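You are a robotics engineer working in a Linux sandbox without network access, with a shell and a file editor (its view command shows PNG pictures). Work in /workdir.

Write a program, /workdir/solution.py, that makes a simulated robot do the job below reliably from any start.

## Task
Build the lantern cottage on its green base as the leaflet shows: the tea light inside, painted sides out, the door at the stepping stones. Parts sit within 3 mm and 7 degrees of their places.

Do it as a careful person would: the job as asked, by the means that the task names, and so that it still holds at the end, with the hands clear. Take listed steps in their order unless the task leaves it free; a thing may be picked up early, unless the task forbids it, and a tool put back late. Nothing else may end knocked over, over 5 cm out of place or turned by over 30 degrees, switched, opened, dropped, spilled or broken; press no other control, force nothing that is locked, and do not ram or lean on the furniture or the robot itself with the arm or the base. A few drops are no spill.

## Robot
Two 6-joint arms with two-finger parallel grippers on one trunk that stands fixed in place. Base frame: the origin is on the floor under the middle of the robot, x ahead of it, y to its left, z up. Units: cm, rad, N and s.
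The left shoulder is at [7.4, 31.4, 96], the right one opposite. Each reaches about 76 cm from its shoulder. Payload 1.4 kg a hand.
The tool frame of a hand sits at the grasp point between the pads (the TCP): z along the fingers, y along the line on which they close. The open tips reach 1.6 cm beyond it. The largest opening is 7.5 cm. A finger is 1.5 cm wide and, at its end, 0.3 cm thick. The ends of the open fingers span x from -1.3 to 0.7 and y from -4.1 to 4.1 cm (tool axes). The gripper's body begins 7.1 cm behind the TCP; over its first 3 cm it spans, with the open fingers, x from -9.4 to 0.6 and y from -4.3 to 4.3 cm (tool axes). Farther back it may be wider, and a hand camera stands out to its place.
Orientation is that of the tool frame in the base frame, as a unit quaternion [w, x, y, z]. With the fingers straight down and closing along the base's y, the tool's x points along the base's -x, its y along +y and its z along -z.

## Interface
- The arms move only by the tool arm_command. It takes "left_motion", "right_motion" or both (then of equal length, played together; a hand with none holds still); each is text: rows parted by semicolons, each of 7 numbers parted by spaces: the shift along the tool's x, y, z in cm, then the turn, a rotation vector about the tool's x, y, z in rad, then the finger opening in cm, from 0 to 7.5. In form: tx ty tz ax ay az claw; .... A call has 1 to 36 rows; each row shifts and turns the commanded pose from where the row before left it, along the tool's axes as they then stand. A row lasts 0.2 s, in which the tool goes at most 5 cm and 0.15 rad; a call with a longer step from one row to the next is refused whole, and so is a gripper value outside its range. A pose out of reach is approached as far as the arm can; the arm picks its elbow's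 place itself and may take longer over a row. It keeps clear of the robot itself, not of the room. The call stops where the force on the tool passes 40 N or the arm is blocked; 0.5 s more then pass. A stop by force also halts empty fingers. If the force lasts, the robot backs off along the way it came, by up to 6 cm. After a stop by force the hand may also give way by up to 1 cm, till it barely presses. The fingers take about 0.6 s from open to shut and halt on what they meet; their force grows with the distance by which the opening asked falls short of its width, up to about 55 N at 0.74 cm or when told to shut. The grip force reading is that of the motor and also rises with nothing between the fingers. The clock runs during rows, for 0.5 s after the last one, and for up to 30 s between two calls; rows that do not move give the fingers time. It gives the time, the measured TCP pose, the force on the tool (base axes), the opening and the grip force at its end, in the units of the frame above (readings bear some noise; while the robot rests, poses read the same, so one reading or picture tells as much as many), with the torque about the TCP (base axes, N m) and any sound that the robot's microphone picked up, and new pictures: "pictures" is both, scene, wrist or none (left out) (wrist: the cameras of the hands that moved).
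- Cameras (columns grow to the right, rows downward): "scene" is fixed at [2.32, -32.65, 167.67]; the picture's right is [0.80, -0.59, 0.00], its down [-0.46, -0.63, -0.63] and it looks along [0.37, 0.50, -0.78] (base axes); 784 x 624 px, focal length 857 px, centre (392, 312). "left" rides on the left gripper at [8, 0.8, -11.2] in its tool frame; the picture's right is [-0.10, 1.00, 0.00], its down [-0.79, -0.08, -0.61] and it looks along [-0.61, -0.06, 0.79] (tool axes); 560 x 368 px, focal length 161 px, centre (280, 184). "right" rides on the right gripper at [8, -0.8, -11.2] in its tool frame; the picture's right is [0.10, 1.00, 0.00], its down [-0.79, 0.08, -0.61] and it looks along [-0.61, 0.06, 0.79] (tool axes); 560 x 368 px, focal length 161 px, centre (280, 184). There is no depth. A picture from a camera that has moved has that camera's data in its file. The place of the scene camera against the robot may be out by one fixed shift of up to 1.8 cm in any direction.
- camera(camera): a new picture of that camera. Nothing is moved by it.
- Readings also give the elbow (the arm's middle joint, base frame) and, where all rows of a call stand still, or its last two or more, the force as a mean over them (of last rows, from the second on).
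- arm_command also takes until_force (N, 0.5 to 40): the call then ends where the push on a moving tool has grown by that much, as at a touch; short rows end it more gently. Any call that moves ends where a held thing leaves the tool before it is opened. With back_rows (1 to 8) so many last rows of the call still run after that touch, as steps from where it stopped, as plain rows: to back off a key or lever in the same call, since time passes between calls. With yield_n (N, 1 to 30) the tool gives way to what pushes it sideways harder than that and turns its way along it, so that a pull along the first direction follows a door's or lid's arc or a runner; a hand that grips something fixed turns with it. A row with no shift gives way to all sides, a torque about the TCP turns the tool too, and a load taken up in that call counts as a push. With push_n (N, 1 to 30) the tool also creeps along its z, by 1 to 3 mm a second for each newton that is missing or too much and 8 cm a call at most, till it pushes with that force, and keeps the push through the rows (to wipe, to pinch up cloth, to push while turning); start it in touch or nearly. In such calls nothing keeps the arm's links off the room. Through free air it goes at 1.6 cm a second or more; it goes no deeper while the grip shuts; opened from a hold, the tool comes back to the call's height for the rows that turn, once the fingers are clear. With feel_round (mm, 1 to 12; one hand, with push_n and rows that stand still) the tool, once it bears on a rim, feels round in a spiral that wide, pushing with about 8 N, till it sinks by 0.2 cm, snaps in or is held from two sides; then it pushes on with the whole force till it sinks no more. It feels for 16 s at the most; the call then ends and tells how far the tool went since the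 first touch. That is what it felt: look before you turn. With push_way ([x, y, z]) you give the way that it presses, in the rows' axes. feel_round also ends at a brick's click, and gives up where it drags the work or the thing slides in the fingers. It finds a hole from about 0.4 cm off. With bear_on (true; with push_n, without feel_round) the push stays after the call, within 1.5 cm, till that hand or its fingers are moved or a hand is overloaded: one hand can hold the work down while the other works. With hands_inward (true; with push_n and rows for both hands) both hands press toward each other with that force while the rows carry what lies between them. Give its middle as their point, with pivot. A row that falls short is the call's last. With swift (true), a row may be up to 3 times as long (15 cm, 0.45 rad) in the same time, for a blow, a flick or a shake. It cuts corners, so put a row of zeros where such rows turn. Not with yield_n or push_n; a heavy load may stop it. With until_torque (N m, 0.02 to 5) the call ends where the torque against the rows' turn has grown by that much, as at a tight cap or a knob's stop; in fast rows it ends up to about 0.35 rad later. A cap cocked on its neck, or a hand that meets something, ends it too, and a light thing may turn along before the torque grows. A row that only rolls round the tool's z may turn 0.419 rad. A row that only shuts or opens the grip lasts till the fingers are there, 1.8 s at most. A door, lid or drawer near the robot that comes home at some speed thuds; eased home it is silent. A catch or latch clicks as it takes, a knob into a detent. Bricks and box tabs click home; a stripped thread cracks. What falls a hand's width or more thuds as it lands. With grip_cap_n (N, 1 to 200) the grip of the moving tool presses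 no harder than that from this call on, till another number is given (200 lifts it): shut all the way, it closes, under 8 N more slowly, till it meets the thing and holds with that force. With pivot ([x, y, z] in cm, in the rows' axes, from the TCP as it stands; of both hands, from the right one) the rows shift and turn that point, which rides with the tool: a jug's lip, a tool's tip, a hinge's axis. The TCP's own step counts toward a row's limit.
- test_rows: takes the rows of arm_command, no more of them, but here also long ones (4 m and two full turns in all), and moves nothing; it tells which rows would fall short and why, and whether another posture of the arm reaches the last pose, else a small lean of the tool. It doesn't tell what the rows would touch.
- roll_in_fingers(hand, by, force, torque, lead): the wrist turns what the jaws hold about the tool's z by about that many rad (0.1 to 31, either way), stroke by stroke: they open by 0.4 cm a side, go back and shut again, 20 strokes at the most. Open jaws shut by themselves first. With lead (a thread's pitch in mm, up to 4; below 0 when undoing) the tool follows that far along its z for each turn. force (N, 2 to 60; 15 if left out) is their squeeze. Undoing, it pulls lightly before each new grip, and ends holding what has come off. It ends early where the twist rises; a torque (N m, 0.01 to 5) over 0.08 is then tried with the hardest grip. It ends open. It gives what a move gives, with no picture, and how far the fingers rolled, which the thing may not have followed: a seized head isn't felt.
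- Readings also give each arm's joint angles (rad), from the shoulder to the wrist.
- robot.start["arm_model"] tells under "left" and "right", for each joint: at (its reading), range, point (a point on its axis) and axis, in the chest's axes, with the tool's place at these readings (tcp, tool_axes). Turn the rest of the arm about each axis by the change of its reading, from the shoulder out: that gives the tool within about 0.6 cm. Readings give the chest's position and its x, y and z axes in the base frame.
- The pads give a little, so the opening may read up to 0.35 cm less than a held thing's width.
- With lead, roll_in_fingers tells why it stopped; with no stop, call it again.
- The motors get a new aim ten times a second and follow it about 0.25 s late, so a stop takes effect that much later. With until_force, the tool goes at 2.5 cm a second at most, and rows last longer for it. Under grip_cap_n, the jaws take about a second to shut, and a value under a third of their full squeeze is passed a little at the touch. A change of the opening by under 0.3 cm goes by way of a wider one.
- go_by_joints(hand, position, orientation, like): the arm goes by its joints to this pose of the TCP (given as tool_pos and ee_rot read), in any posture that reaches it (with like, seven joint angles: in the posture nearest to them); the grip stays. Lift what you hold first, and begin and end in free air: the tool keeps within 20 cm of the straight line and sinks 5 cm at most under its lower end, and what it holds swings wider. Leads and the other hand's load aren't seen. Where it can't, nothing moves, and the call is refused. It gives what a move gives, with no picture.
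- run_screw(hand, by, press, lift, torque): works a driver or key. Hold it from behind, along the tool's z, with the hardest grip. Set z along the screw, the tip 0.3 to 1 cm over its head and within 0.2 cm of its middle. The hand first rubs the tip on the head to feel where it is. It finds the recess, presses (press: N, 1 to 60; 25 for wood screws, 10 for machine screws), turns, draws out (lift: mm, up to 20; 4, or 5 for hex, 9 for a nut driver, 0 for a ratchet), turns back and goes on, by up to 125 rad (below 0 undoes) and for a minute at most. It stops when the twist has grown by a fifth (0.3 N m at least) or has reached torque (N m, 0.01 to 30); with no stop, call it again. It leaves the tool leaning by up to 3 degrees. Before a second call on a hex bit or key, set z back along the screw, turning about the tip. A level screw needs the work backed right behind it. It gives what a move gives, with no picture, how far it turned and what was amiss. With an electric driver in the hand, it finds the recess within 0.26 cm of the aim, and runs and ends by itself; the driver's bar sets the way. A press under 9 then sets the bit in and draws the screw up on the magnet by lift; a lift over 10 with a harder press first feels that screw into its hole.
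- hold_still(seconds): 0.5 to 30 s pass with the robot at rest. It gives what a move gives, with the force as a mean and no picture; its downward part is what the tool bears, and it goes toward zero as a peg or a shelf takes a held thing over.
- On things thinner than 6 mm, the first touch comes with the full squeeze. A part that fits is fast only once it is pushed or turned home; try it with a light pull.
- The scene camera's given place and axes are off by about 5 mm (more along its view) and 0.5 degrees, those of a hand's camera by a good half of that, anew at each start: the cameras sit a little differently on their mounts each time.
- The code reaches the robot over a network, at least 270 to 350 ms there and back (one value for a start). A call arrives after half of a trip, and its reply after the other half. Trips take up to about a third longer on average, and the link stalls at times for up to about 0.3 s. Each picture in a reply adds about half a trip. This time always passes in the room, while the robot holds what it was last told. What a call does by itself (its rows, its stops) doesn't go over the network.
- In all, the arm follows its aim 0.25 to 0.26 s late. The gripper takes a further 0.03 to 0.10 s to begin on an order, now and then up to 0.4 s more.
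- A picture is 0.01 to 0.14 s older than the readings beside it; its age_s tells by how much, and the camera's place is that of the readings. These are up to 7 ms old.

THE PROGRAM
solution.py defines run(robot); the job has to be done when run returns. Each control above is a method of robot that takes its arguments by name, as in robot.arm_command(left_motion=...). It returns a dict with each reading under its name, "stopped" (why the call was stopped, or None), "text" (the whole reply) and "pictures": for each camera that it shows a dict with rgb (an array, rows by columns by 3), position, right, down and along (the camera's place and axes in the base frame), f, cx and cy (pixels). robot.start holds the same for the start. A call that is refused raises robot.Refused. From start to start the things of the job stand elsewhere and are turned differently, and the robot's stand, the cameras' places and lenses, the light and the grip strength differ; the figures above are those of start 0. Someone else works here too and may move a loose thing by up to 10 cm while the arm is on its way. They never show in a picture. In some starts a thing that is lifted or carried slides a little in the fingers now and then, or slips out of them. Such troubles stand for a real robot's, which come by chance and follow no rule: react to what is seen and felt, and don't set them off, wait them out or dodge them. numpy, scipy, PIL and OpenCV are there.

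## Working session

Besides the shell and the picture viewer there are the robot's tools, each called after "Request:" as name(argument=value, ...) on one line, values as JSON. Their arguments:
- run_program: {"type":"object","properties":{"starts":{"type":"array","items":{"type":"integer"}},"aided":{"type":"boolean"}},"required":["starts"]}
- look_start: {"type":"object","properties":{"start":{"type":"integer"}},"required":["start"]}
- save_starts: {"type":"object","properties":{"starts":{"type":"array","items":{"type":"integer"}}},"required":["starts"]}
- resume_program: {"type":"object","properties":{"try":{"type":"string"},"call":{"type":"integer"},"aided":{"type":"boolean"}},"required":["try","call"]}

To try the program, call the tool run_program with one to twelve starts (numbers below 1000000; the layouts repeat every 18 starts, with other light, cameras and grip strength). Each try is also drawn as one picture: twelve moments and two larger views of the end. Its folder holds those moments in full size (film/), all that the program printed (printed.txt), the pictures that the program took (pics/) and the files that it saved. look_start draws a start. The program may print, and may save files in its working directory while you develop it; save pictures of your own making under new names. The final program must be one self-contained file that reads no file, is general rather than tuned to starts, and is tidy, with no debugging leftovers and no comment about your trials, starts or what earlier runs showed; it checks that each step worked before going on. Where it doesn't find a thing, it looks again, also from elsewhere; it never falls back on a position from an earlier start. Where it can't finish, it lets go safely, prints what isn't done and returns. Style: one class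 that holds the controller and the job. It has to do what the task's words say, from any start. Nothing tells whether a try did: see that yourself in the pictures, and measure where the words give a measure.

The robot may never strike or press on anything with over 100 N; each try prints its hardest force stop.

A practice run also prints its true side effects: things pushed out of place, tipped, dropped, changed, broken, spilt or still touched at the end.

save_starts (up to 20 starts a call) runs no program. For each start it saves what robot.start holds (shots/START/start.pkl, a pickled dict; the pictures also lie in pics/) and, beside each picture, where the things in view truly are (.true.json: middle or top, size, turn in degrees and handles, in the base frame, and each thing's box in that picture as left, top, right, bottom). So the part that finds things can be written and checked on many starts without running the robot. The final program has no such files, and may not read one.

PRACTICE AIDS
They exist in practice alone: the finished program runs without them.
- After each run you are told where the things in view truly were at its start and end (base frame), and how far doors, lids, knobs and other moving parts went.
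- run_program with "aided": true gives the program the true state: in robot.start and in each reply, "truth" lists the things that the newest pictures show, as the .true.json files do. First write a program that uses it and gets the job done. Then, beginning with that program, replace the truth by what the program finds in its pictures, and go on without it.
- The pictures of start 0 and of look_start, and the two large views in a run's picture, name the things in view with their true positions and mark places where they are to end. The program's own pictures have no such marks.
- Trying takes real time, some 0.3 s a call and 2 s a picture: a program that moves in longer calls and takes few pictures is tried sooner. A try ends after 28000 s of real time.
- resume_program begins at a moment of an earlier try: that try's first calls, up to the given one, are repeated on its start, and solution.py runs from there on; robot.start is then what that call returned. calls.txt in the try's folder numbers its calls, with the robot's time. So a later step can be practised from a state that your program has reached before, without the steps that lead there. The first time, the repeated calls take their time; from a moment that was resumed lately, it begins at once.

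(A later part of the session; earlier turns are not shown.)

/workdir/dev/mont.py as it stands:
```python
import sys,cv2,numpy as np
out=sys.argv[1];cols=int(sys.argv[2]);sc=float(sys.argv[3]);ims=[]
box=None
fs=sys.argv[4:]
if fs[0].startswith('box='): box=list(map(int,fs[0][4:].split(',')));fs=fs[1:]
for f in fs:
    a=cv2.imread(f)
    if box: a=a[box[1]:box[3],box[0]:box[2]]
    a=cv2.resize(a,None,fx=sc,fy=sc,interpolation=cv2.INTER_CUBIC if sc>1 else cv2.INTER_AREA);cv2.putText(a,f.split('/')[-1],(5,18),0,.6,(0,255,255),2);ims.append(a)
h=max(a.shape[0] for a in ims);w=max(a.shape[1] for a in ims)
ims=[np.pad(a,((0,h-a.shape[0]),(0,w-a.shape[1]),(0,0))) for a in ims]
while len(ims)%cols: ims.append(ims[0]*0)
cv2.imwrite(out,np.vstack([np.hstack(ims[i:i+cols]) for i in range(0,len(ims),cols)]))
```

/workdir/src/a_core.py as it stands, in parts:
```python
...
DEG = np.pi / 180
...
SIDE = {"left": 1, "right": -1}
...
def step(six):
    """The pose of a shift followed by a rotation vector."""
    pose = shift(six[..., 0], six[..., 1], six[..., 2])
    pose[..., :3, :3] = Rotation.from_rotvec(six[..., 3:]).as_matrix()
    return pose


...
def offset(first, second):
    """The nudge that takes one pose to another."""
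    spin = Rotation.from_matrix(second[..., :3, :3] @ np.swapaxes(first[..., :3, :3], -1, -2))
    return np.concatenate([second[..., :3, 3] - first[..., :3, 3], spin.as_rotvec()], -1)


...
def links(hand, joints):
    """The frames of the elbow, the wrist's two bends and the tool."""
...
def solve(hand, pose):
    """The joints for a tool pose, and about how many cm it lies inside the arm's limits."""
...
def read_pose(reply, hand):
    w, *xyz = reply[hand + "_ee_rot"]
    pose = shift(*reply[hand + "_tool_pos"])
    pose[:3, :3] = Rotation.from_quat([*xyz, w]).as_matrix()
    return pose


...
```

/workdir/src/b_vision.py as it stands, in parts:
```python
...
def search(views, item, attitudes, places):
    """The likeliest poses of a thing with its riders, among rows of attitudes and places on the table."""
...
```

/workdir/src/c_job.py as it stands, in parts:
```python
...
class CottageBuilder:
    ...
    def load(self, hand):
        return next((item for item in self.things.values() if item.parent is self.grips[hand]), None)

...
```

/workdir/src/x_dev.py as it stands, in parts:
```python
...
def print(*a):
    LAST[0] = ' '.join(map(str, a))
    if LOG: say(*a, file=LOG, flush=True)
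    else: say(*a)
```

View /workdir/runs/011_start2/film.png

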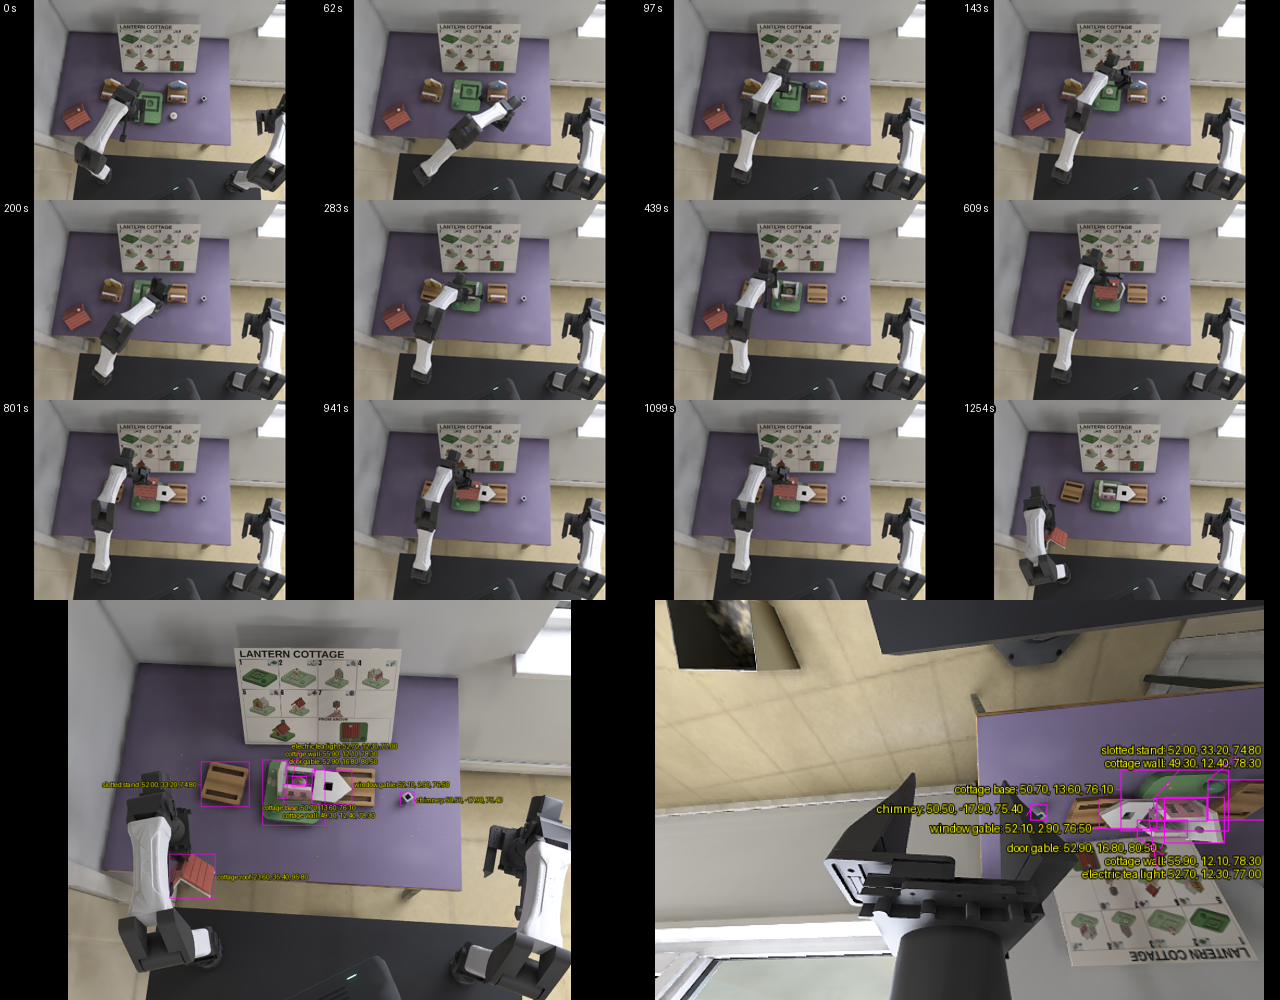

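```bash
cd /workdir && grep -n "PICK roof\|PLACE roof" runs/011_start2/dev.txt | head -8; awk '/PICK roof/{f=1} f&&/look/{print $2; exit}' runs/011_start2/dev.txt; python tmp/v.py 011_start2 106 136 srltgpv | cut -c1-250
```

```text
247:PICK roof left c253
253:PICK roof left c259
262:PICK roof left c270
272:PLACE roof left way 0 c285
283:PLACE roof left way 0 c297
294:PLACE roof left way 0 c309
308:PLACE roof left way 0 c325
321:PLACE roof left way 0 c339
108
 106 c250 s[.00 .10 .04 -0.1 -0.1 0.1] g[.02 -.01 .05 -0.1 0.9 0.0] r[.21 .06 .05 0.8 -0.3 -0.5] l[.18 .01 -.34 0.6 -0.4 0.4] leaflet 57 .62, DG 74 .76
   sunk True
  T (52.7 16.8 80.6 177 1 75.2 85.9)
 107 c253 s[.06 .04 -.04 0.0 0.1 -0.1] 
RESULT DG seated [0.00 0.00 0.00 0.00 0.00 0.00]
  T (52.8 16.8 80.5 177 0 75.2 85.8)
 plan roof left 1.7 way 0 give [0. 0. 0.] grasp [0.   0.   7.95] [ 0.    0.17 -0.98] 0.1s
PICK roof left c253
 108 c255 s[.02 -.07 .36 0.5 -0.1 -0.0] 
 109 c257 s[.02 -.02 .13 -0.1 -0.0 -0.0] 
   STOPPED stopped in row 6 (left hand): the arm was blocked; the commanded pose is now the measured one
the left arm was stopped in row 6 (left hand): the arm was blocked; the commanded pose is now the measured one
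 plan roof left 1.7 way 0 give [0. 0. 0.] grasp [0.   0.   7.95] [ 0.    0.17 -0.98] 0.1s
PICK roof left c259
 110 c261 s[.00 -.00 .00 -0.1 -0.0 -0.0] 
 111 c263 s[.00 -.00 -.03 -0.1 -0.1 -0.0] 
 112 c265 s[.01 -.02 .13 -0.0 -0.1 -0.0] 
 113 c267 s[.01 -.02 .11 -0.0 -0.1 -0.0] 
 114 c269 s[.01 -.02 .12 0.1 -0.0 -0.0] 
   STOPPED stopped in row 4 (left hand): the arm was blocked (forearm on something outside); the commanded pose is now the measured one
the left arm was stopped in row 4 (left hand): the arm was blocked (forearm on something outside); the commanded pose is now the measured one
 plan roof left 2.0 way 0 give [0. 0. 0.] grasp [0.   0.   7.95] [ 0.    0.17 -0.98] 0.1s
PICK roof left c270
 115 c272 s[-.00 .01 -.13 -0.2 0.1 0.0] 
 116 c274 s[-.00 .00 -.10 -0.0 0.1 0.0] 
 117 c276 s[.00 -.01 -.03 0.0 0.1 -0.0] 
 118 c278 s[.01 -.02 .05 -0.0 0.1 -0.0] 
 119 c280 s[.01 -.02 .03 -0.0 -0.1 -0.0] 
 120 c282 s[.02 -.02 .07 0.1 -0.1 -0.0] 
 121 c285 s[.00 .00 .00 0.0 0.0 0.0] g[-.88 .01 .39 -0.3 0.4 -0.8] roof 170 .84
   width 1.34
 plan roof left 1.5 way 0 give [0. 0. 0.] grasp [0.01 0.8  8.48] [-0.01  0.17 -0.99] 0.0s
PLACE roof left way 0 c285
 122 c287 s[.21 -.06 -.00 0.3 0.3 -0.5] g[-.93 -.01 .40 -0.4 -0.3 -0.7] r[-.19 -1.5 3.0 -2.1 -1.0 0.2] l[-.25 -.94 .99 -1.1 -0.6 -0.6] roof 180 .84
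 123 c289 s[-.02 -.03 -.03 0.1 0.1 -0.0] g[-.93 -.01 .41 -0.4 -0.2 -0.7] r[.03 -.92 .78 -0.8 -1.1 0.5] l[-.21 -.82 .99 -0.9 -1.0 -0.5] roof 185 .83
 124 c291 s[.01 .03 .01 0.1 -0.1 0.0] g[-.93 -.01 .41 -0.4 -0.3 -0.7] r[.05 -.34 .73 -0.5 0.2 0.3] l[-.15 -1.0 1.1 -1.2 -0.9 -0.7] roof 181 .85
 125 c293 s[.00 .01 .02 0.0 -0.0 0.0] g[-.91 -.01 .41 -0.4 -0.3 -0.7] r[.04 -.15 .83 -0.5 0.1 0.1] l[-.10 -1.1 .99 -1.6 -0.8 -0.8] roof 180 .85
 126 c296 s[-.01 -.11 .10 -0.3 0.2 -0.2] g[-.92 -.01 .41 -0.4 -0.3 -0.6] r[.01 .26 .47 1.4 -0.1 0.1] l[-.03 -.22 -.73 1.1 0.0 -0.4] roof 180 .86
   sunk False
  T (52.5 12.1 84.8 177 2 80.1 89.4)
RESULT roof held
  T (52.5 12.8 87.4 177 1 82.8 92.0)
 plan roof left 1.8 way 0 give [0. 0. 0.] grasp [0.02 0.83 8.52] [-0.01  0.18 -0.98] 0.0s
PLACE roof left way 0 c297
 127 c299 s[-.00 .01 -.02 0.1 -0.1 -0.1] g[-.92 -.01 .41 -0.4 -0.3 -0.6] r[.08 -.94 3.0 -1.0 -0.7 0.5] l[-.10 -.73 .94 -1.0 -0.7 -0.6] WG 11 .34, roof 180 .85
 128 c301 s[-.01 -.02 -.02 0.1 0.0 -0.0] g[-.92 -.01 .41 -0.4 -0.2 -0.6] r[.00 -.92 .83 -1.0 -0.9 0.6] l[-.19 -.81 .96 -1.0 -0.8 -0.6] roof 185 .83
 129 c303 s[.01 .07 -.01 0.1 -0.1 0.1] g[-.91 -.01 .40 -0.4 -0.2 -0.6] r[.04 -.33 .76 0.0 0.1 0.3] l[-.16 -.98 1.0 -0.9 -0.9 -0.7] roof 183 .84
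 130 c305 s[.01 .00 .00 0.0 -0.0 0.0] g[-.91 -.01 .41 -0.4 -0.3 -0.6] r[-.04 -.01 .80 -0.2 0.2 -0.0] l[-.16 -.97 .97 -0.9 -0.7 -0.8] roof 178 .85
 131 c308 s[-.01 -.09 .11 -0.3 0.2 -0.2] g[-.91 -.01 .41 -0.4 -0.3 -0.6] r[-.00 .19 .55 1.2 -0.1 -0.0] l[-.03 -.24 -.80 0.9 0.0 -0.2] roof 178 .86
   sunk False
  T (52.5 12.2 84.8 177 1 80.2 89.5)
RESULT roof held
  T (52.5 12.8 87.5 177 1 82.9 92.0)
 plan roof left 2.5 way 0 give [0. 0. 0.] grasp [0.02 0.83 8.51] [-0.01  0.18 -0.98] 0.0s
PLACE roof left way 0 c309
   find base (13,) {} merit 7 at [52.94 11.83 74.32] moved [0.10 -0.23 0.30 9.78 -0.40 -3.12]
 132 c311 s[.05 .22 -.19 -1.3 0.4 0.2] g[-.93 -.01 .41 -0.4 -0.2 -0.5] r[.06 -1.4 2.9 0.6 -1.1 1.7] l[-.13 -.77 .91 -0.9 -0.7 -0.6] WG 84 .48, roof 185 .85
 133 c313 s[.05 .04 -.07 -0.4 0.2 0.2] g[-.93 -.00 .40 -0.4 -0.3 -0.4] r[.04 -1.1 .69 -1.1 -0.9 0.6] l[-.10 -.97 1.1 -1.2 -0.7 -0.9] WG 56 .36, roof 158 .85
 134 c315 s[.00 -.03 -.00 0.5 0.1 0.0] g[-.92 -.00 .40 -0.4 -0.3 -0.5] r[-.04 -.88 .49 -1.6 -0.7 0.1] l[-.27 -1.8 1.4 -2.4 -1.1 -1.4] base 136 .56, roof 156 .86
 135 c317 s[-.01 -.03 -.00 0.3 -0.1 -0.1] g[-.93 -.00 .40 -0.4 -0.3 -0.4] r[-.02 -.77 .50 -1.6 0.2 -0.2] l[-.31 -2.4 1.7 -3.7 -0.9 -1.5] base 123 .60, WG 12 .14, roof 154 .87
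 136 c319 s[-.00 .02 .00 0.2 -0.0 -0.0] g[-.92 -.00 .40 -0.4 -0.3 -0.4] r[-.01 -.57 .88 -1.5 0.2 -0.2] l[-.32 -2.6 1.6 -5.0 -0.6 -1.4] base 124 .61, roof 157 .86
```

```bash
cd /workdir/runs/011_start2 && python ../../dev/mont.py ../../tmp/m.png 2 0.6 look108.jpg look109.jpg look114.jpg look120.jpg look121.jpg look125.jpg; python - <<'EOF'
import pickle
L=pickle.load(open('log.pkl','rb'))
for i in range(253,286):
    n,k,r=L[i]
    if n=='arm_command': print(i,r['left_tool_pos'],r['left_wrist_force'],r['left_gripper_width'],r['left_elbow'],r['left_joint angles'] if 'left_joint angles' in r else '', r['stopped'] and 'STOP')
EOF
```

```text
254 [36.82, 50.74, 85.2] [-0.5, -2.8, 0.6] 4.51 [16.39, 40.1, 119.19] [-0.773, 0.494, 0.0, 1.759, 0.887, 1.426, 1.381] None
256 [36.83, 51.33, 83.95] [-2.1, -3.1, 2.8] 4.51 [16.7, 40.71, 118.9] [-0.784, 0.522, 0.0, 1.772, 0.834, 1.426, 1.351] None
258 [36.9, 51.27, 83.07] [-0.8, -2.2, 0.9] 4.51 [17.11, 40.98, 118.62] [-0.78, 0.539, 0.0, 1.782, 0.808, 1.428, 1.351] STOP
259 [36.69, 51.09, 84.66] [1.2, 1.6, -1.2] 4.51 [16.6, 40.51, 119.0] [-0.782, 0.513, 0.0, 1.754, 0.876, 1.426, 1.353] None
260 [36.77, 51.44, 82.85] [0.5, -1.7, 0.2] 4.51 [16.99, 41.0, 118.6] [-0.785, 0.541, 0.0, 1.791, 0.794, 1.429, 1.358] None
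262 [36.66, 51.36, 82.96] [-1.1, -1.7, 0.0] 4.51 [17.0, 41.0, 118.71] [-0.785, 0.539, 0.0, 1.787, 0.806, 1.429, 1.356] None
264 [36.67, 51.4, 82.85] [-0.1, -4.4, 0.8] 4.51 [16.98, 41.09, 118.6] [-0.789, 0.543, 0.0, 1.785, 0.803, 1.424, 1.354] None
266 [36.63, 51.52, 82.69] [-1.4, -6.0, 3.4] 4.51 [17.1, 41.21, 118.51] [-0.791, 0.548, 0.0, 1.785, 0.801, 1.426, 1.356] None
268 [36.53, 51.7, 82.51] [-0.5, -7.1, 4.1] 4.51 [17.1, 41.3, 118.48] [-0.794, 0.552, 0.0, 1.785, 0.798, 1.433, 1.358] None
270 [36.56, 51.13, 82.48] [2.7, 0.9, 0.4] 4.51 [17.3, 41.22, 118.52] [-0.784, 0.553, 0.0, 1.787, 0.808, 1.429, 1.36] STOP
271 [36.51, 51.31, 82.29] [-0.1, -1.7, 0.4] 4.51 [17.31, 41.3, 118.41] [-0.787, 0.557, 0.0, 1.787, 0.801, 1.433, 1.356] None
273 [36.4, 51.19, 82.46] [0.4, -2.4, 0.6] 4.51 [17.2, 41.3, 118.39] [-0.785, 0.555, 0.0, 1.784, 0.815, 1.433, 1.356] None
275 [36.47, 51.3, 82.38] [1.2, -3.5, 0.8] 4.51 [17.2, 41.3, 118.39] [-0.789, 0.557, 0.0, 1.785, 0.808, 1.428, 1.354] None
277 [36.51, 51.42, 82.28] [0.5, -4.8, 2.3] 4.51 [17.32, 41.41, 118.41] [-0.791, 0.559, 0.0, 1.787, 0.799, 1.429, 1.356] None
279 [36.58, 51.6, 82.14] [1.4, -5.2, 1.9] 4.51 [17.21, 41.4, 118.4] [-0.794, 0.56, 0.0, 1.791, 0.785, 1.426, 1.358] None
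281 [36.54, 51.64, 82.11] [0.5, -8.9, 2.8] 4.51 [17.2, 41.5, 118.3] [-0.796, 0.562, 0.0, 1.789, 0.787, 1.424, 1.358] None
283 [36.48, 51.6, 82.17] [1.8, -6.8, 1.3] 1.34 [17.2, 41.5, 118.3] [-0.796, 0.562, 0.0, 1.787, 0.794, 1.424, 1.358] None
284 [35.36, 50.42, 84.69] [-0.5, -2.3, -2.8] 1.34 [16.71, 40.8, 118.9] [-0.791, 0.524, 0.0, 1.737, 0.958, 1.438, 1.363] None
```

View /workdir/tmp/m.png

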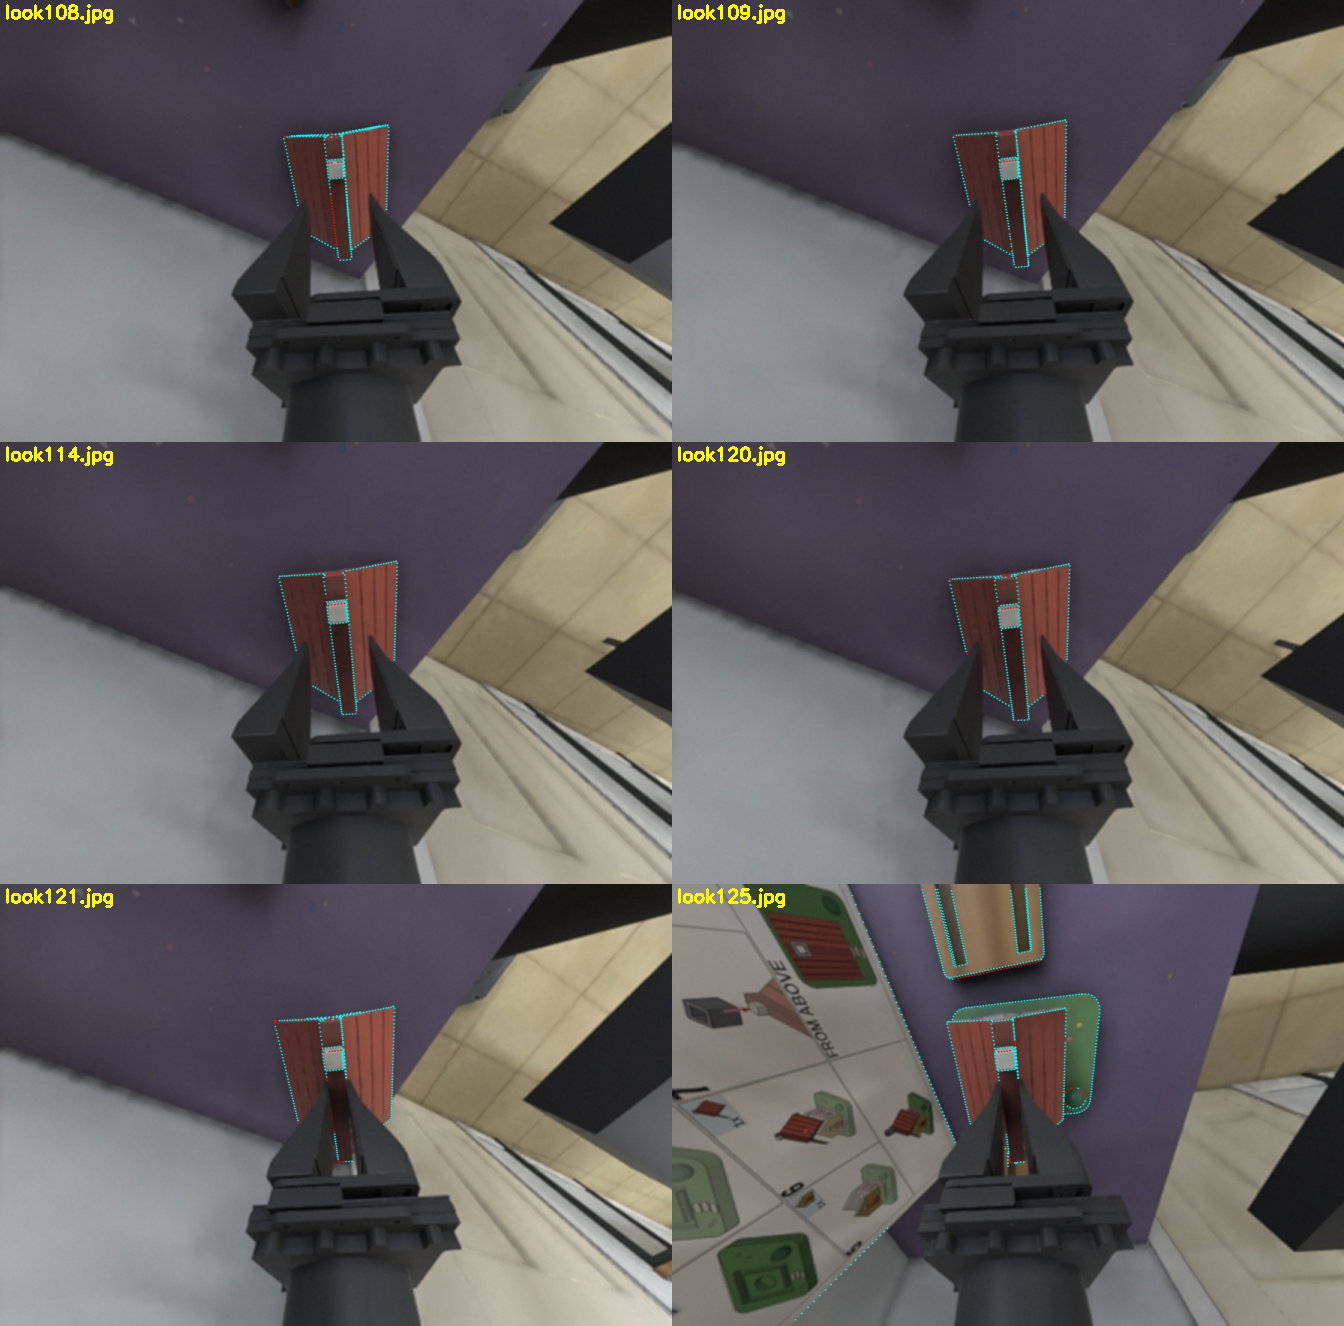

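```bash
cd /workdir && cat tmp/lag3.py; sed -n 1,40p tmp/lag2.py
```

```text
import pickle,sys
sys.path.insert(0,'/workdir/src')
from a_core import *
np.set_printoptions(precision=2,suppress=True,linewidth=220,formatter={'float':lambda x:'%5.2f'%x})
D=pickle.load(open('/workdir/tmp/lag.pkl','rb'))
S=D[sys.argv[1],sys.argv[2]]; a,b=int(sys.argv[3]),int(sys.argv[4])
for p,s in zip(S,S[1:]):
    if a<=s[4]<=b: print(s[4],'n%2d'%len(s[0]),'cmd',(s[0][-1]-p[0][-1])/DEG,'act',(s[1]-p[1])/DEG,'lag',(s[0][-1]-s[1])/DEG,'xyz',s[2][:3,3]-s[3][:3,3])
import pickle,glob,sys
sys.path.insert(0,'/workdir/src')
from a_core import *
from scipy.optimize import least_squares
np.set_printoptions(precision=2,suppress=True,linewidth=200)
def series(run,h):
    d=pickle.load(open(run+'/log.pkl','rb')); C=read_pose(d[0][2],h); out=[]
    for i,(n,kw,r) in enumerate(d[1:]):
        if n!='arm_command' or h+'_motion' not in kw: continue
        P=[]
        for row in kw[h+'_motion'].split(';'):
            C=C@step(np.array(row.split(),float)[:6]); P.append(C)
        R=read_pose(r,h)
        out.append((solve(h,np.array(P))[0],solve(h,R)[0],C,R,i+1,r))
    return out
if __name__=='__main__':
  import pickle as pk
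  D={}
  for run in sys.argv[1:]:
    for h in SIDE:
        S=series(run,h)
        if len(S)<30: continue
        D[run,h]=[(a,b,c,d,e,{k:v for k,v in r.items() if k not in('pictures','truth')}) for a,b,c,d,e,r in S]
        lag=np.array([(s[0][-1]-s[1]) for s in S])/DEG
        mv=np.array([s[1] for s in S]); mv=np.diff(mv,axis=0,prepend=mv[:1])/DEG
        print(run,h,len(S))
        for j in range(6):
            print('  j',j,*['%s n%d %.2f sd %.2f'%(nm,m.sum(),np.median(lag[m,j]),1.48*np.median(np.abs(lag[m,j]-np.median(lag[m,j])))) for nm,m in (('+',mv[:,j]>.4),('-',mv[:,j]<-.4),('0',np.abs(mv[:,j])<.1))],sep=' | ')
  pk.dump(D,open('/workdir/tmp/lag.pkl','wb'))
```

```bash
cd /workdir && cat > tmp/lag4.py <<'EOF'
import pickle,glob,sys,re
sys.path.insert(0,'/workdir/src')
from a_core import *
def series(run,h):
    d=pickle.load(open(run+'/log.pkl','rb')); C=read_pose(d[0][2],h); out=[]
    tag={}; phase=None; k=0
    for l in open(run+'/dev.txt'):
        m=re.match(r'(PICK|PLACE) (.*) (left|right)',l)
        if m: phase=m[1],m[2]; k=0
        m=re.match(r'  look \d+ c(\d+)',l)
        if m and phase: k+=1; tag[int(m[1])-1]=(phase[0],phase[1],k)
    for i,(n,kw,r) in enumerate(d[1:],1):
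        if n!='arm_command' or h+'_motion' not in kw: continue
        P=[]
        for row in kw[h+'_motion'].split(';'):
            C=C@step(np.array(row.split(),float)[:6]); P.append(C)
        R=read_pose(r,h)
        out.append(Record(path=solve(h,np.array(P))[0],q=solve(h,R)[0],C=C,R=R,i=i,tag=tag.get(i),w=r[h+'_gripper_width'],F=np.array(r[h+'_wrist_force']),M=np.array(r[h+'_moment']),stop=r['stopped'],ja=r[h+'_joint angles']))
        if r['stopped']: C=R
    return out
if __name__=='__main__':
  D={}
  for run in sys.argv[1:]:
    for h in SIDE:
        S=series(run,h)
        if len(S)>30: D[run,h]=S
  pickle.dump(D,open('/workdir/tmp/lag.pkl','wb')); print({k:len(v) for k,v in D.items()})
EOF
python tmp/lag4.py runs/011_start*
cat > tmp/lag5.py <<'EOF'
import pickle,sys
sys.path.insert(0,'/workdir/src')
from a_core import *
np.set_printoptions(precision=2,suppress=True,linewidth=220,formatter={'float':lambda x:'%5.2f'%x})
D=pickle.load(open('/workdir/tmp/lag.pkl','rb'))
def torque(h,q):
    # dz of TCP per joint
    z=lambda q: links(h,q)[3][2,3]
    return np.array([(z(q+1e-4*e)-z(q))/1e-4 for e in np.eye(6)])
for (run,h),S in D.items():
    print(run,h)
    rows={}
    for p,s in zip(S,S[1:]):
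        if not s.tag or s.stop: continue
        ph,name,k=s.tag
        if ph=='PICK' and k<=3 and s.w>4: key='empty'
        elif ph=='PLACE' and k<=2: key=name.split()[-1]
        else: continue
        path=np.r_[[p.path[-1]],s.path]
        # direction of the last 1.5 deg of motion
        d=np.zeros(6)
        for j in range(6):
            run_=path[-1,j]-path[::-1,j]
            ext=np.nonzero(np.abs(run_)>1.5*DEG)[0]
            if len(ext) and (np.sign(run_[ext[0]])*run_[:ext[0]]>-0.02*DEG).all(): d[j]=np.sign(run_[ext[0]])
        rows.setdefault(key,[]).append((d,(s.path[-1]-s.q)/DEG))
    for key,r in rows.items():
        d,l=map(np.array,zip(*r))
        print('  %-8s'%key,' | '.join(' '.join('%5.2f±%.2f'%(np.mean(l[d[:,j]==sg,j]),np.std(l[d[:,j]==sg,j])) if (d[:,j]==sg).any() else '    -     ' for sg in (1,-1)) for j in range(6)))
EOF
python tmp/lag5.py
```

```text
{('runs/011_start0', 'left'): 209, ('runs/011_start0', 'right'): 38, ('runs/011_start11', 'left'): 211, ('runs/011_start12', 'left'): 157, ('runs/011_start2', 'left'): 432, ('runs/011_start7', 'left'): 72, ('runs/011_start7', 'right'): 331}
runs/011_start0 left
  empty     0.09±0.19 -0.16±0.06 |  0.33±0.40 -0.26±0.00 |  0.04±0.30 -0.22±0.80 |  0.80±0.54  0.03±0.35 |  0.24±0.17 -0.26±0.00 |  0.29±0.27 -0.01±0.13
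  light     0.16±0.00     -      |  0.36±0.05 -0.39±0.16 |  0.02±0.24     -      |     -      -0.02±0.24 |     -       0.02±0.04 |  0.35±0.00  0.20±0.00
  wall         -      -0.17±0.04 |  0.41±0.13 -0.42±0.11 | -0.16±0.28     -      |     -       0.02±0.36 |  0.37±0.04 -0.21±0.09 |  0.28±0.06  0.01±0.01
  gable     0.07±0.07 -0.30±0.08 |  1.26±0.60  0.13±0.44 | -1.42±0.80 -2.60±1.10 |  1.60±0.60  0.77±0.44 |  0.37±0.08 -0.10±0.12 |  0.52±0.20 -0.08±0.15
  roof         -      -0.05±0.22 | -0.48±0.00 -0.52±0.00 |  0.45±0.41 -0.11±0.00 |     -      -0.38±0.30 |  0.15±0.03     -      | -0.14±0.11     -     
  chimney   0.25±0.00 -0.40±0.00 | -0.18±0.00 -0.86±0.20 |  0.95±0.36     -      | -0.35±0.00 -0.72±0.41 |  0.76±0.00 -0.58±0.00 | -0.03±0.00 -0.51±0.00
runs/011_start0 right
  empty     0.03±0.23     -      |  0.29±0.06     -      |     -      -0.10±0.05 |     -      -0.33±0.07 |  0.08±0.00 -0.10±0.00 | -0.26±0.00 -0.34±0.07
  gable    -0.12±0.06 -0.07±0.00 | -0.18±0.16 -0.65±0.16 |  0.05±0.20     -      |     -      -0.86±0.26 |     -       0.13±0.08 |  0.27±0.20     -     
runs/011_start11 left
  empty    -0.25±0.25 -0.27±0.12 |  0.83±0.36  0.16±0.00 | -0.56±0.60 -1.39±0.24 |  0.95±0.07  0.29±0.43 |  0.45±0.18 -0.15±0.31 |  0.46±0.30 -0.10±0.31
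  light     0.04±0.00     -      |  0.51±0.17     -      |  0.21±0.00 -1.13±0.00 |  0.64±0.00 -0.45±0.01 |  0.20±0.00     -      |  0.44±0.00 -0.17±0.00
  gable     0.28±0.14 -0.34±0.06 |  0.62±0.29 -0.18±0.10 | -0.64±0.37 -1.69±0.00 |  0.80±0.00 -0.13±0.33 |  0.50±0.42  0.12±0.00 |  0.34±0.13 -0.36±0.34
  wall      0.05±0.30 -0.46±0.20 |  0.60±0.24     -      | -1.26±0.00 -1.05±0.25 |  0.56±0.00 -0.07±0.30 |  0.76±0.26 -0.11±0.34 |  0.12±0.20 -0.42±0.03
  roof         -      -0.42±0.00 |  0.62±0.12     -      | -0.93±0.11 -1.77±0.21 |     -      -0.02±0.14 |     -       0.24±0.10 |     -       0.03±0.02
  chimney  -0.51±0.00 -0.91±0.00 |     -       0.18±0.03 | -0.66±0.21     -      |     -       0.46±0.16 |  0.94±0.12     -      |  0.64±0.04     -     
runs/011_start12 left
  empty     0.21±0.16  0.04±0.19 |  0.68±0.41     -      | -0.98±0.27 -0.97±0.46 |  0.86±0.22  0.43±0.42 | -0.09±0.27 -0.53±0.25 |  0.23±0.16 -0.24±0.18
  light     0.15±0.03     -      |  0.31±0.00 -0.29±0.00 |  0.20±0.18     -      | -0.06±0.00 -0.33±0.16 |  0.06±0.00 -0.11±0.00 |  0.46±0.00 -0.27±0.00
  gable     0.34±0.03 -0.03±0.00 |  0.27±0.44 -1.15±0.00 | -0.60±0.34 -1.65±0.00 |     -       0.06±0.75 |  0.11±0.00 -0.56±0.24 |  0.24±0.23 -0.38±0.00
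  wall         -       0.08±0.16 |  0.35±0.25     -      | -0.51±0.25 -0.55±0.07 |  0.76±0.00  0.17±0.14 |     -      -0.67±0.15 |  0.16±0.14 -0.43±0.00
  roof         -       0.49±0.15 |  0.35±0.01     -      | -1.95±0.14 -2.01±0.21 |  1.13±0.00  1.10±0.20 | -0.62±0.00 -0.80±0.00 |     -      -0.75±0.00
  chimney   1.10±0.19  0.48±0.06 |  0.87±0.12  0.70±0.00 | -1.49±0.42 -1.57±0.19 |  1.13±0.00  0.95±0.39 | -0.78±0.20 -0.97±0.04 | -0.70±0.28 -0.83±0.10
runs/011_start2 left
  empty     0.06±0.66 -0.93±0.22 |  0.49±0.78 -0.42±0.09 |  0.17±0.56 -0.28±0.39 |  0.52±0.25 -0.01±0.45 | -0.09±0.16 -0.46±0.22 |  0.41±0.24 -0.16±0.23
  light     0.11±0.00 -0.02±0.00 |  0.06±0.28 -0.73±0.12 |  0.53±0.13     -      |     -      -0.43±0.26 |  0.02±0.09     -      |  0.16±0.26     -     
  gable     0.10±0.15 -0.21±0.06 | -0.10±0.17 -1.03±0.04 |  0.06±0.17 -0.58±0.00 | -0.10±0.00 -0.66±0.33 |  0.44±0.07 -0.37±0.30 |  0.62±0.10 -0.14±0.16
  wall         -      -0.21±0.12 |  0.16±0.28 -0.92±0.00 |  0.17±0.40 -0.14±0.00 |     -      -0.25±0.37 | -0.07±0.00 -0.49±0.06 |  0.28±0.13     -     
  roof     -0.74±0.08 -0.89±0.00 | -0.45±0.25 -1.59±0.00 | -0.30±0.54 -0.43±0.41 | -0.03±0.49 -0.04±0.42 | -1.05±0.20 -1.58±0.12 |  0.38±0.06  0.00±0.22
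runs/011_start7 left
  empty     0.07±0.00 -0.26±0.07 |  0.62±0.16     -      | -0.41±0.00 -0.58±0.31 |     -       0.02±0.17 |  0.32±0.12 -0.31±0.00 |  0.31±0.19  0.06±0.07
  light     0.02±0.00     -      |  0.89±0.02     -      | -0.84±0.55 -1.21±0.17 |  0.45±0.00  0.35±0.41 |  0.12±0.00  0.06±0.00 |  0.35±0.00  0.02±0.00
  wall         -      -0.33±0.12 |  0.84±0.13     -      | -0.53±0.37 -1.31±0.00 |  0.68±0.00 -0.09±0.37 |  0.24±0.00  0.02±0.00 |  0.33±0.00  0.12±0.00
  gable        -      -0.33±0.10 |  0.66±0.19 -0.13±0.00 | -0.39±0.13 -0.45±0.15 |     -      -0.34±0.16 |  0.45±0.11     -      |  0.52±0.09     -     
runs/011_start7 right
  empty     0.37±2.20 -2.68±2.03 |  4.83±7.00     -      |  2.80±4.28 -2.08±3.10 |     -      -10.97±15.58 |  6.92±5.38     -      |  8.52±8.35 -0.69±0.69
  gable    -55.66±33.05 -78.05±0.11 | 52.44±32.84     -      | -8.69±15.67 -91.06±21.19 | 26.56±12.68 17.93±17.80 | 118.11±0.51 39.58±55.65 | 78.08±49.28 108.78±0.27
  wall     -0.06±0.12 -0.42±0.19 |  0.36±0.48 -0.55±0.56 |  0.47±0.80 -0.19±1.06 | -0.03±0.60 -0.73±0.58 |  0.51±0.17 -0.08±0.18 |  0.38±0.29  0.17±0.22
```

```bash
cd /workdir && cat > tmp/lag6.py <<'EOF'
import pickle,sys
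sys.path.insert(0,'/workdir/src')
from a_core import *
np.set_printoptions(precision=2,suppress=True,linewidth=220,formatter={'float':lambda x:'%5.2f'%x})
D=pickle.load(open('/workdir/tmp/lag.pkl','rb'))
S=D['runs/'+sys.argv[1],sys.argv[2]]
for s in S:
    if s.tag and s.tag[2]==2 and int(sys.argv[3])<=s.i<=int(sys.argv[4]): print(s.i,s.tag[0][:2],s.tag[1][:8].ljust(8),s.R[:3,3].round(),offset(s.R,s.C)*[1,1,1,57,57,57],(s.path[-1]-s.q)/DEG)
EOF
python tmp/lag6.py 011_start12 left 0 999; python - <<'EOF'
import pickle,collections,re
for run in ('12','2','7','0','11'):
    L=pickle.load(open(f'/workdir/runs/011_start{run}/log.pkl','rb')); c=collections.OrderedDict()
    for i,(n,k,r) in enumerate(L[1:],1):
        for l in r['text'].split('\n'):
            if not re.match(r'(left|right)_|time_s|chest',l):
                c.setdefault(re.sub(r'[-\d.]+','#',l)[:200],[]).append(i)
    for k,v in c.items(): print(run,len(v),v[:8],k)
EOF
```

```text
14 PI tea ligh [38.00 -9.00 78.00] [ 0.27 -0.06 -0.09 -0.47  0.11 -0.25] [ 0.35  0.28 -0.27 -0.40 -0.55 -0.47]
23 PL tea ligh [46.00 12.00 80.00] [-0.07  0.13 -0.26  0.06  0.32  0.07] [ 0.15  0.31  0.11 -0.12 -0.08 -0.09]
35 PL tea ligh [44.00 14.00 80.00] [-0.07  0.13 -0.30  0.04  0.10 -0.22] [ 0.11  0.18  0.44 -0.50 -0.06 -0.33]
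49 PI window g [53.00 -11.00 82.00] [ 0.04 -0.20 -0.08 -0.11  0.25  0.09] [-0.12  0.48 -0.71  0.14  0.01  0.39]
58 PL window g [46.00  9.00 84.00] [ 0.36 -0.08  0.45 -0.48 -0.99  0.39] [ 0.10 -0.08 -0.31 -0.73  0.40 -0.08]
70 PL window g [46.00  9.00 84.00] [ 0.26 -0.12  0.54 -0.99 -0.97  0.23] [ 0.09 -0.36  0.03 -0.89  0.00  0.33]
84 PI second w [49.00 33.00 80.00] [ 0.10  0.17 -0.24 -0.17  0.45 -0.05] [ 0.29  0.83 -0.93  0.55 -0.18 -0.35]
93 PL second w [50.00 15.00 81.00] [ 0.20 -0.05 -0.16 -0.37  0.20  0.16] [ 0.15  0.65 -0.69  0.14 -0.41  0.08]
107 PL second w [50.00 14.00 81.00] [ 0.18  0.01 -0.09 -0.12  0.24  0.19] [ 0.14  0.56 -0.78  0.42 -0.17  0.08]
126 PI first wa [46.00 -12.00 81.00] [ 0.19  0.09 -0.31  0.08  0.33 -0.35] [ 0.29  0.91 -1.14  0.73 -0.48 -0.50]
135 PL first wa [42.00 15.00 81.00] [ 0.18 -0.16  0.16 -0.40 -0.28 -0.29] [-0.01  0.07 -0.38  0.06 -0.40 -0.20]
151 PL first wa [41.00 15.00 81.00] [-0.13 -0.13 -0.01 -0.63  0.47 -0.06] [ 0.05  0.24 -0.11  0.32 -0.71 -0.19]
166 PI door gab [55.00 35.00 83.00] [ 0.00  0.37 -0.36 -0.58  0.72  0.54] [ 0.58  1.21 -1.39  1.00 -0.45  0.00]
175 PL door gab [46.00 20.00 83.00] [ 0.17 -0.07  0.36 -0.66  0.11  0.10] [ 0.21  0.14 -1.02  0.88 -0.68 -0.06]
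187 PL door gab [45.00 21.00 84.00] [-0.04 -0.11 -0.05 -0.55  0.85  0.09] [ 0.11  0.80 -1.07  1.03 -0.68 -0.05]
201 PI roof     [44.00 53.00 83.00] [ 0.14 -0.03 -0.39 -0.49  0.62  0.14] [-0.10  1.20 -1.19  0.71 -0.03  0.27]
210 PL roof     [45.00 14.00 89.00] [ 0.48 -0.08  0.41 -1.19  0.00 -0.06] [ 0.58  0.58 -1.81  0.96 -1.18 -0.55]
226 PL roof     [45.00 13.00 89.00] [ 0.55  0.17  0.44 -0.74  0.00 -0.08] [ 0.76  0.70 -2.10  1.37 -0.79 -0.80]
244 PI chimney  [34.00  1.00 77.00] [ 0.40  0.18  0.21 -0.60  0.48  0.15] [ 0.93 -0.12 -0.40  0.37 -0.98 -0.49]
253 PL chimney  [31.00 22.00 98.00] [ 0.30  0.32  0.39 -0.56  0.55  0.11] [ 1.30  0.70 -1.55  1.13 -0.98 -0.98]
257 PL chimney  [44.00 11.00 92.00] [ 0.34  0.08 -0.08 -0.69  0.42 -0.45] [ 0.69  0.89 -1.02  0.59 -1.13 -0.88]
269 PL chimney  [44.00  9.00 92.00] [ 0.28  0.12  0.13 -0.11  0.29 -0.01] [ 0.44  0.57 -1.23  0.87 -0.34 -0.39]
12 4 [1, 7, 9, 11] right joints allow a turn about the tool's z of: [#, #]
12 157 [2, 4, 6, 12, 14, 16, 18, 19] left joints allow a turn about the tool's z of: [#, #]
12 120 [3, 5, 8, 10, 13, 15, 17, 20] taken
2 4 [1, 7, 9, 11] right joints allow a turn about the tool's z of: [#, #]
2 432 [2, 4, 6, 12, 14, 16, 18, 19] left joints allow a turn about the tool's z of: [#, #]
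2 335 [3, 5, 8, 10, 13, 15, 17, 20] taken
2 17 [256, 258, 260, 262, 264, 266, 268, 270] the left forearm leant on something, up to # N
2 288 [258, 259, 260, 262, 264, 266, 268, 270] stops so far: #
2 1 [258] stopped in row # (left hand): the arm was blocked; the commanded pose is now the measured one
2 281 [270, 271, 273, 275, 277, 279, 281, 283] hardest press of base, trunk or arm so far: # N
2 1 [270] stopped in row # (left hand): the arm was blocked (forearm on something outside); the commanded pose is now the measured one
7 331 [1, 7, 9, 11, 48, 50, 52, 54] right joints allow a turn about the tool's z of: [#, #]
7 72 [2, 4, 6, 12, 14, 16, 18, 19] left joints allow a turn about the tool's z of: [#, #]
7 273 [3, 5, 8, 10, 13, 15, 17, 20] taken
7 41 [553, 555, 557, 559, 561, 563, 583, 585] right hand out of reach, approached as far as the arm can: row # (row #: the arm would meet the robot's body; short by # cm and # rad)
7 2 [565, 580] right hand out of reach, approached as far as the arm can: row # (row #: joint # at its end (# is at the shoulder); short by # cm and # rad)
7 18 [595, 596, 597, 599, 600, 601, 602, 603] right hand out of reach, approached as far as the arm can: row # (row #: the arm is stretched; short by # cm and # rad)
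7 45 [617, 618, 619, 620, 621, 622, 623, 624] the right forearm leant on something, up to # N
0 38 [1, 7, 9, 11, 49, 51, 53, 55] right joints allow a turn about the tool's z of: [#, #]
0 209 [2, 4, 6, 12, 13, 15, 17, 19] left joints allow a turn about the tool's z of: [#, #]
0 183 [3, 5, 8, 10, 14, 16, 18, 21] taken
0 1 [350] stopped in row # (left hand): the held thing left the tool; the commanded pose is now the measured one
11 4 [1, 7, 9, 11] right joints allow a turn about the tool's z of: [#, #]
11 211 [2, 4, 6, 12, 14, 16, 18, 19] left joints allow a turn about the tool's z of: [#, #]
11 160 [3, 5, 8, 10, 13, 15, 17, 20] taken
```

```bash
cd /workdir && python - <<'EOF'
import pickle,re,sys
sys.path.insert(0,'src')
from a_core import *
np.set_printoptions(precision=2,suppress=True,linewidth=220)
L=pickle.load(open('runs/011_start2/log.pkl','rb'))
print([ (i,re.search(r'up to ([\d.]+)',L[i][2]['text'])[1]) for i in range(250,290) if 'leant' in L[i][2]['text']], re.search('hardest.*',L[-1][2]['text'])[0])
print(list(L[256][2].keys()))
for i in (254,256,258,281):
    R=read_pose(L[i][2],'left'); q=solve('left',R)[0]
    print(i,q,[f[:3,3] for f in links('left',q)], R[:3,0])
L=pickle.load(open('runs/011_start7/log.pkl','rb'))
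for i in list(range(545,566,2))+[580,583]:
    r=L[i][2]; print(i,r['right_tool_pos'],r['right_elbow'],r['right_joint angles'],re.findall('right hand out.*',r['text']))
EOF
python tmp/v.py 011_start7 235 262 L | uniq | head -30; cat tmp/p3.py | grep TAB= | cut -c1-200; python - <<'EOF'
import json,glob
for s in (2,20,38):
    for f in glob.glob(f'/workdir/shots/{s}/pics/*.true.json'):
        d=json.load(open(f)); d=d if isinstance(d,list) else d.get('things',d)
        print(s,[ (t['name'],t['centre']) for t in d if 'door' in t['name'] and 'gable' not in t['name']])
EOF
```

```text
[(256, '14'), (258, '22'), (260, '17'), (262, '8'), (264, '13'), (266, '22'), (268, '29'), (270, '41'), (271, '10'), (273, '10'), (275, '12'), (277, '17'), (279, '22'), (281, '26'), (283, '28'), (284, '26'), (286, '6')] hardest press of base, trunk or arm so far: 33 N
['stopped', 'text', 'time_s', 'left_tool_pos', 'left_ee_rot', 'left_wrist_force', 'left_moment', 'left_gripper_width', 'left_grasp_force', 'left_joint angles', 'left_elbow', 'right_tool_pos', 'right_ee_rot', 'right_wrist_force', 'right_moment', 'right_gripper_width', 'right_grasp_force', 'right_joint angles', 'right_elbow', "left joints allow a turn about the tool's z of", 'the left forearm leant on something, up to 14 N', 'chest position', 'chest axes', 'truth', 'pictures']
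254 [ 0.77  0.5   1.76  0.89 -0.14  1.38] [array([ 16.42,  40.16, 119.22]), array([ 32.75,  56.08, 108.44]), array([ 32.75,  56.09, 101.04]), array([36.82, 50.74, 85.2 ])] [ 0.54 -0.83  0.14]
256 [ 0.78  0.52  1.77  0.83 -0.15  1.35] [array([ 16.73,  40.69, 118.89]), array([ 32.55,  56.47, 107.19]), array([32.63, 56.55, 99.79]), array([36.83, 51.33, 83.95])] [ 0.53 -0.84  0.14]
258 [ 0.78  0.54  1.78  0.81 -0.14  1.35] [array([ 17.05,  40.95, 118.65]), array([ 32.68,  56.44, 106.32]), array([32.75, 56.51, 98.92]), array([36.9 , 51.27, 83.07])] [ 0.53 -0.84  0.14]
281 [ 0.8   0.56  1.79  0.79 -0.15  1.36] [array([ 17.26,  41.48, 118.33]), array([ 32.39,  56.93, 105.34]), array([32.41, 56.94, 97.94]), array([36.54, 51.64, 82.11])] [ 0.54 -0.83  0.14]
RESULT DG table [-0.07 0.03 0.00 0.00 0.00 -1.07]
PICK DG right c551
   TEXT right hand out of reach, approached as far as the arm can: row 32 (row 32: the arm would meet the robot's body; short by 1.8 cm and 0.035 rad)
   TEXT right hand out of reach, approached as far as the arm can: row 1 (row 1: the arm would meet the robot's body; short by 0.7 cm and 0.0 rad)
   TEXT right hand out of reach, approached as far as the arm can: row 1 (row 1: the arm would meet the robot's body; short by 0.4 cm and 0.0 rad)
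the right hand doesn't get to its aim
PICK DG right c564
   TEXT right hand out of reach, approached as far as the arm can: row 2 (row 2: joint 4 at its end (1 is at the shoulder); short by 1.2 cm and 0.017 rad)
   width 1.18
PLACE DG right way 0 c579
   TEXT right hand out of reach, approached as far as the arm can: row 2 (row 2: joint 4 at its end (1 is at the shoulder); short by 3.1 cm and 0.052 rad)
   TEXT right hand out of reach, approached as far as the arm can: row 3 (row 3: the arm would meet the robot's body; short by 0.5 cm and 0.0 rad)
   TEXT right hand out of reach, approached as far as the arm can: row 3 (row 3: the arm would meet the robot's body; short by 0.3 cm and 0.017 rad)
   TEXT right hand out of reach, approached as far as the arm can: row 1 (row 1: the arm would meet the robot's body; short by 0.3 cm and 0.017 rad)
   TEXT right hand out of reach, approached as far as the arm can: row 2 (row 2: the arm would meet the robot's body; short by 0.3 cm and 0.017 rad)
   TEXT right hand out of reach, approached as far as the arm can: row 26 (row 26: the arm is stretched; short by 0.5 cm and 0.0 rad)
   TEXT right hand out of reach, approached as far as the arm can: row 2 (row 2: the arm is stretched; short by 0.4 cm and 0.0 rad)
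   TEXT right hand out of reach, approached as far as the arm can: row 2 (row 2: the arm is stretched; short by 0.5 cm and 0.0 rad)
   TEXT right hand out of reach, approached as far as the arm can: row 2 (row 2: the arm is stretched; short by 0.4 cm and 0.0 rad)
   TEXT right hand out of reach, approached as far as the arm can: row 3 (row 3: the arm is stretched; short by 0.5 cm and 0.0 rad)
   TEXT right hand out of reach, approached as far as the arm can: row 2 (row 2: the arm is stretched; short by 0.4 cm and 0.0 rad)
   TEXT right hand out of reach, approached as far as the arm can: row 3 (row 3: the arm is stretched; short by 0.4 cm and 0.0 rad)
   TEXT right hand out of reach, approached as far as the arm can: row 2 (row 2: the arm is stretched; short by 0.4 cm and 0.0 rad)
   TEXT right hand out of reach, approached as far as the arm can: row 2 (row 2: the arm is stretched; short by 0.3 cm and 0.0 rad)
   TEXT right hand out of reach, approached as far as the arm can: row 4 (row 4: the arm is stretched; short by 0.4 cm and 0.0 rad)
   TEXT right hand out of reach, approached as far as the arm can: row 3 (row 3: the arm is stretched; short by 0.4 cm and 0.0 rad)
   TEXT right hand out of reach, approached as far as the arm can: row 5 (row 5: the arm is stretched; short by 0.3 cm and 0.0 rad)
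   TEXT right hand out of reach, approached as far as the arm can: row 2 (row 2: the arm is stretched; short by 0.5 cm and 0.0 rad)
   caught False looks 5
   TEXT right hand out of reach, approached as far as the arm can: row 13 (row 13: the arm would meet the robot's body; short by 0.4 cm and 0.0 rad)
TAB={0:(31,-28,92,69),1:(31,-41,90,53),2:(26,-33,86,63),3:(31,-48,91,48),4:(31,-38,90,57),5:(26,-27,86,65),6:(31,-38,91,59),7:(25,-42,82,54),8:(26,-32,86,64),9:(31,-43,92,54),10:(26,-43,86,53),11:(21,
2 []
2 []
2 []
20 [('door lever', [8.9, 67.2, 102.1])]
20 [('door lever', [8.9, 67.2, 102.1])]
20 [('door lever', [8.9, 67.2, 102.1])]
38 []
38 []
38 []Traceback (most recent call last):
  File "<stdin>", line 13, in <module>
KeyError: 'right_tool_pos'
```

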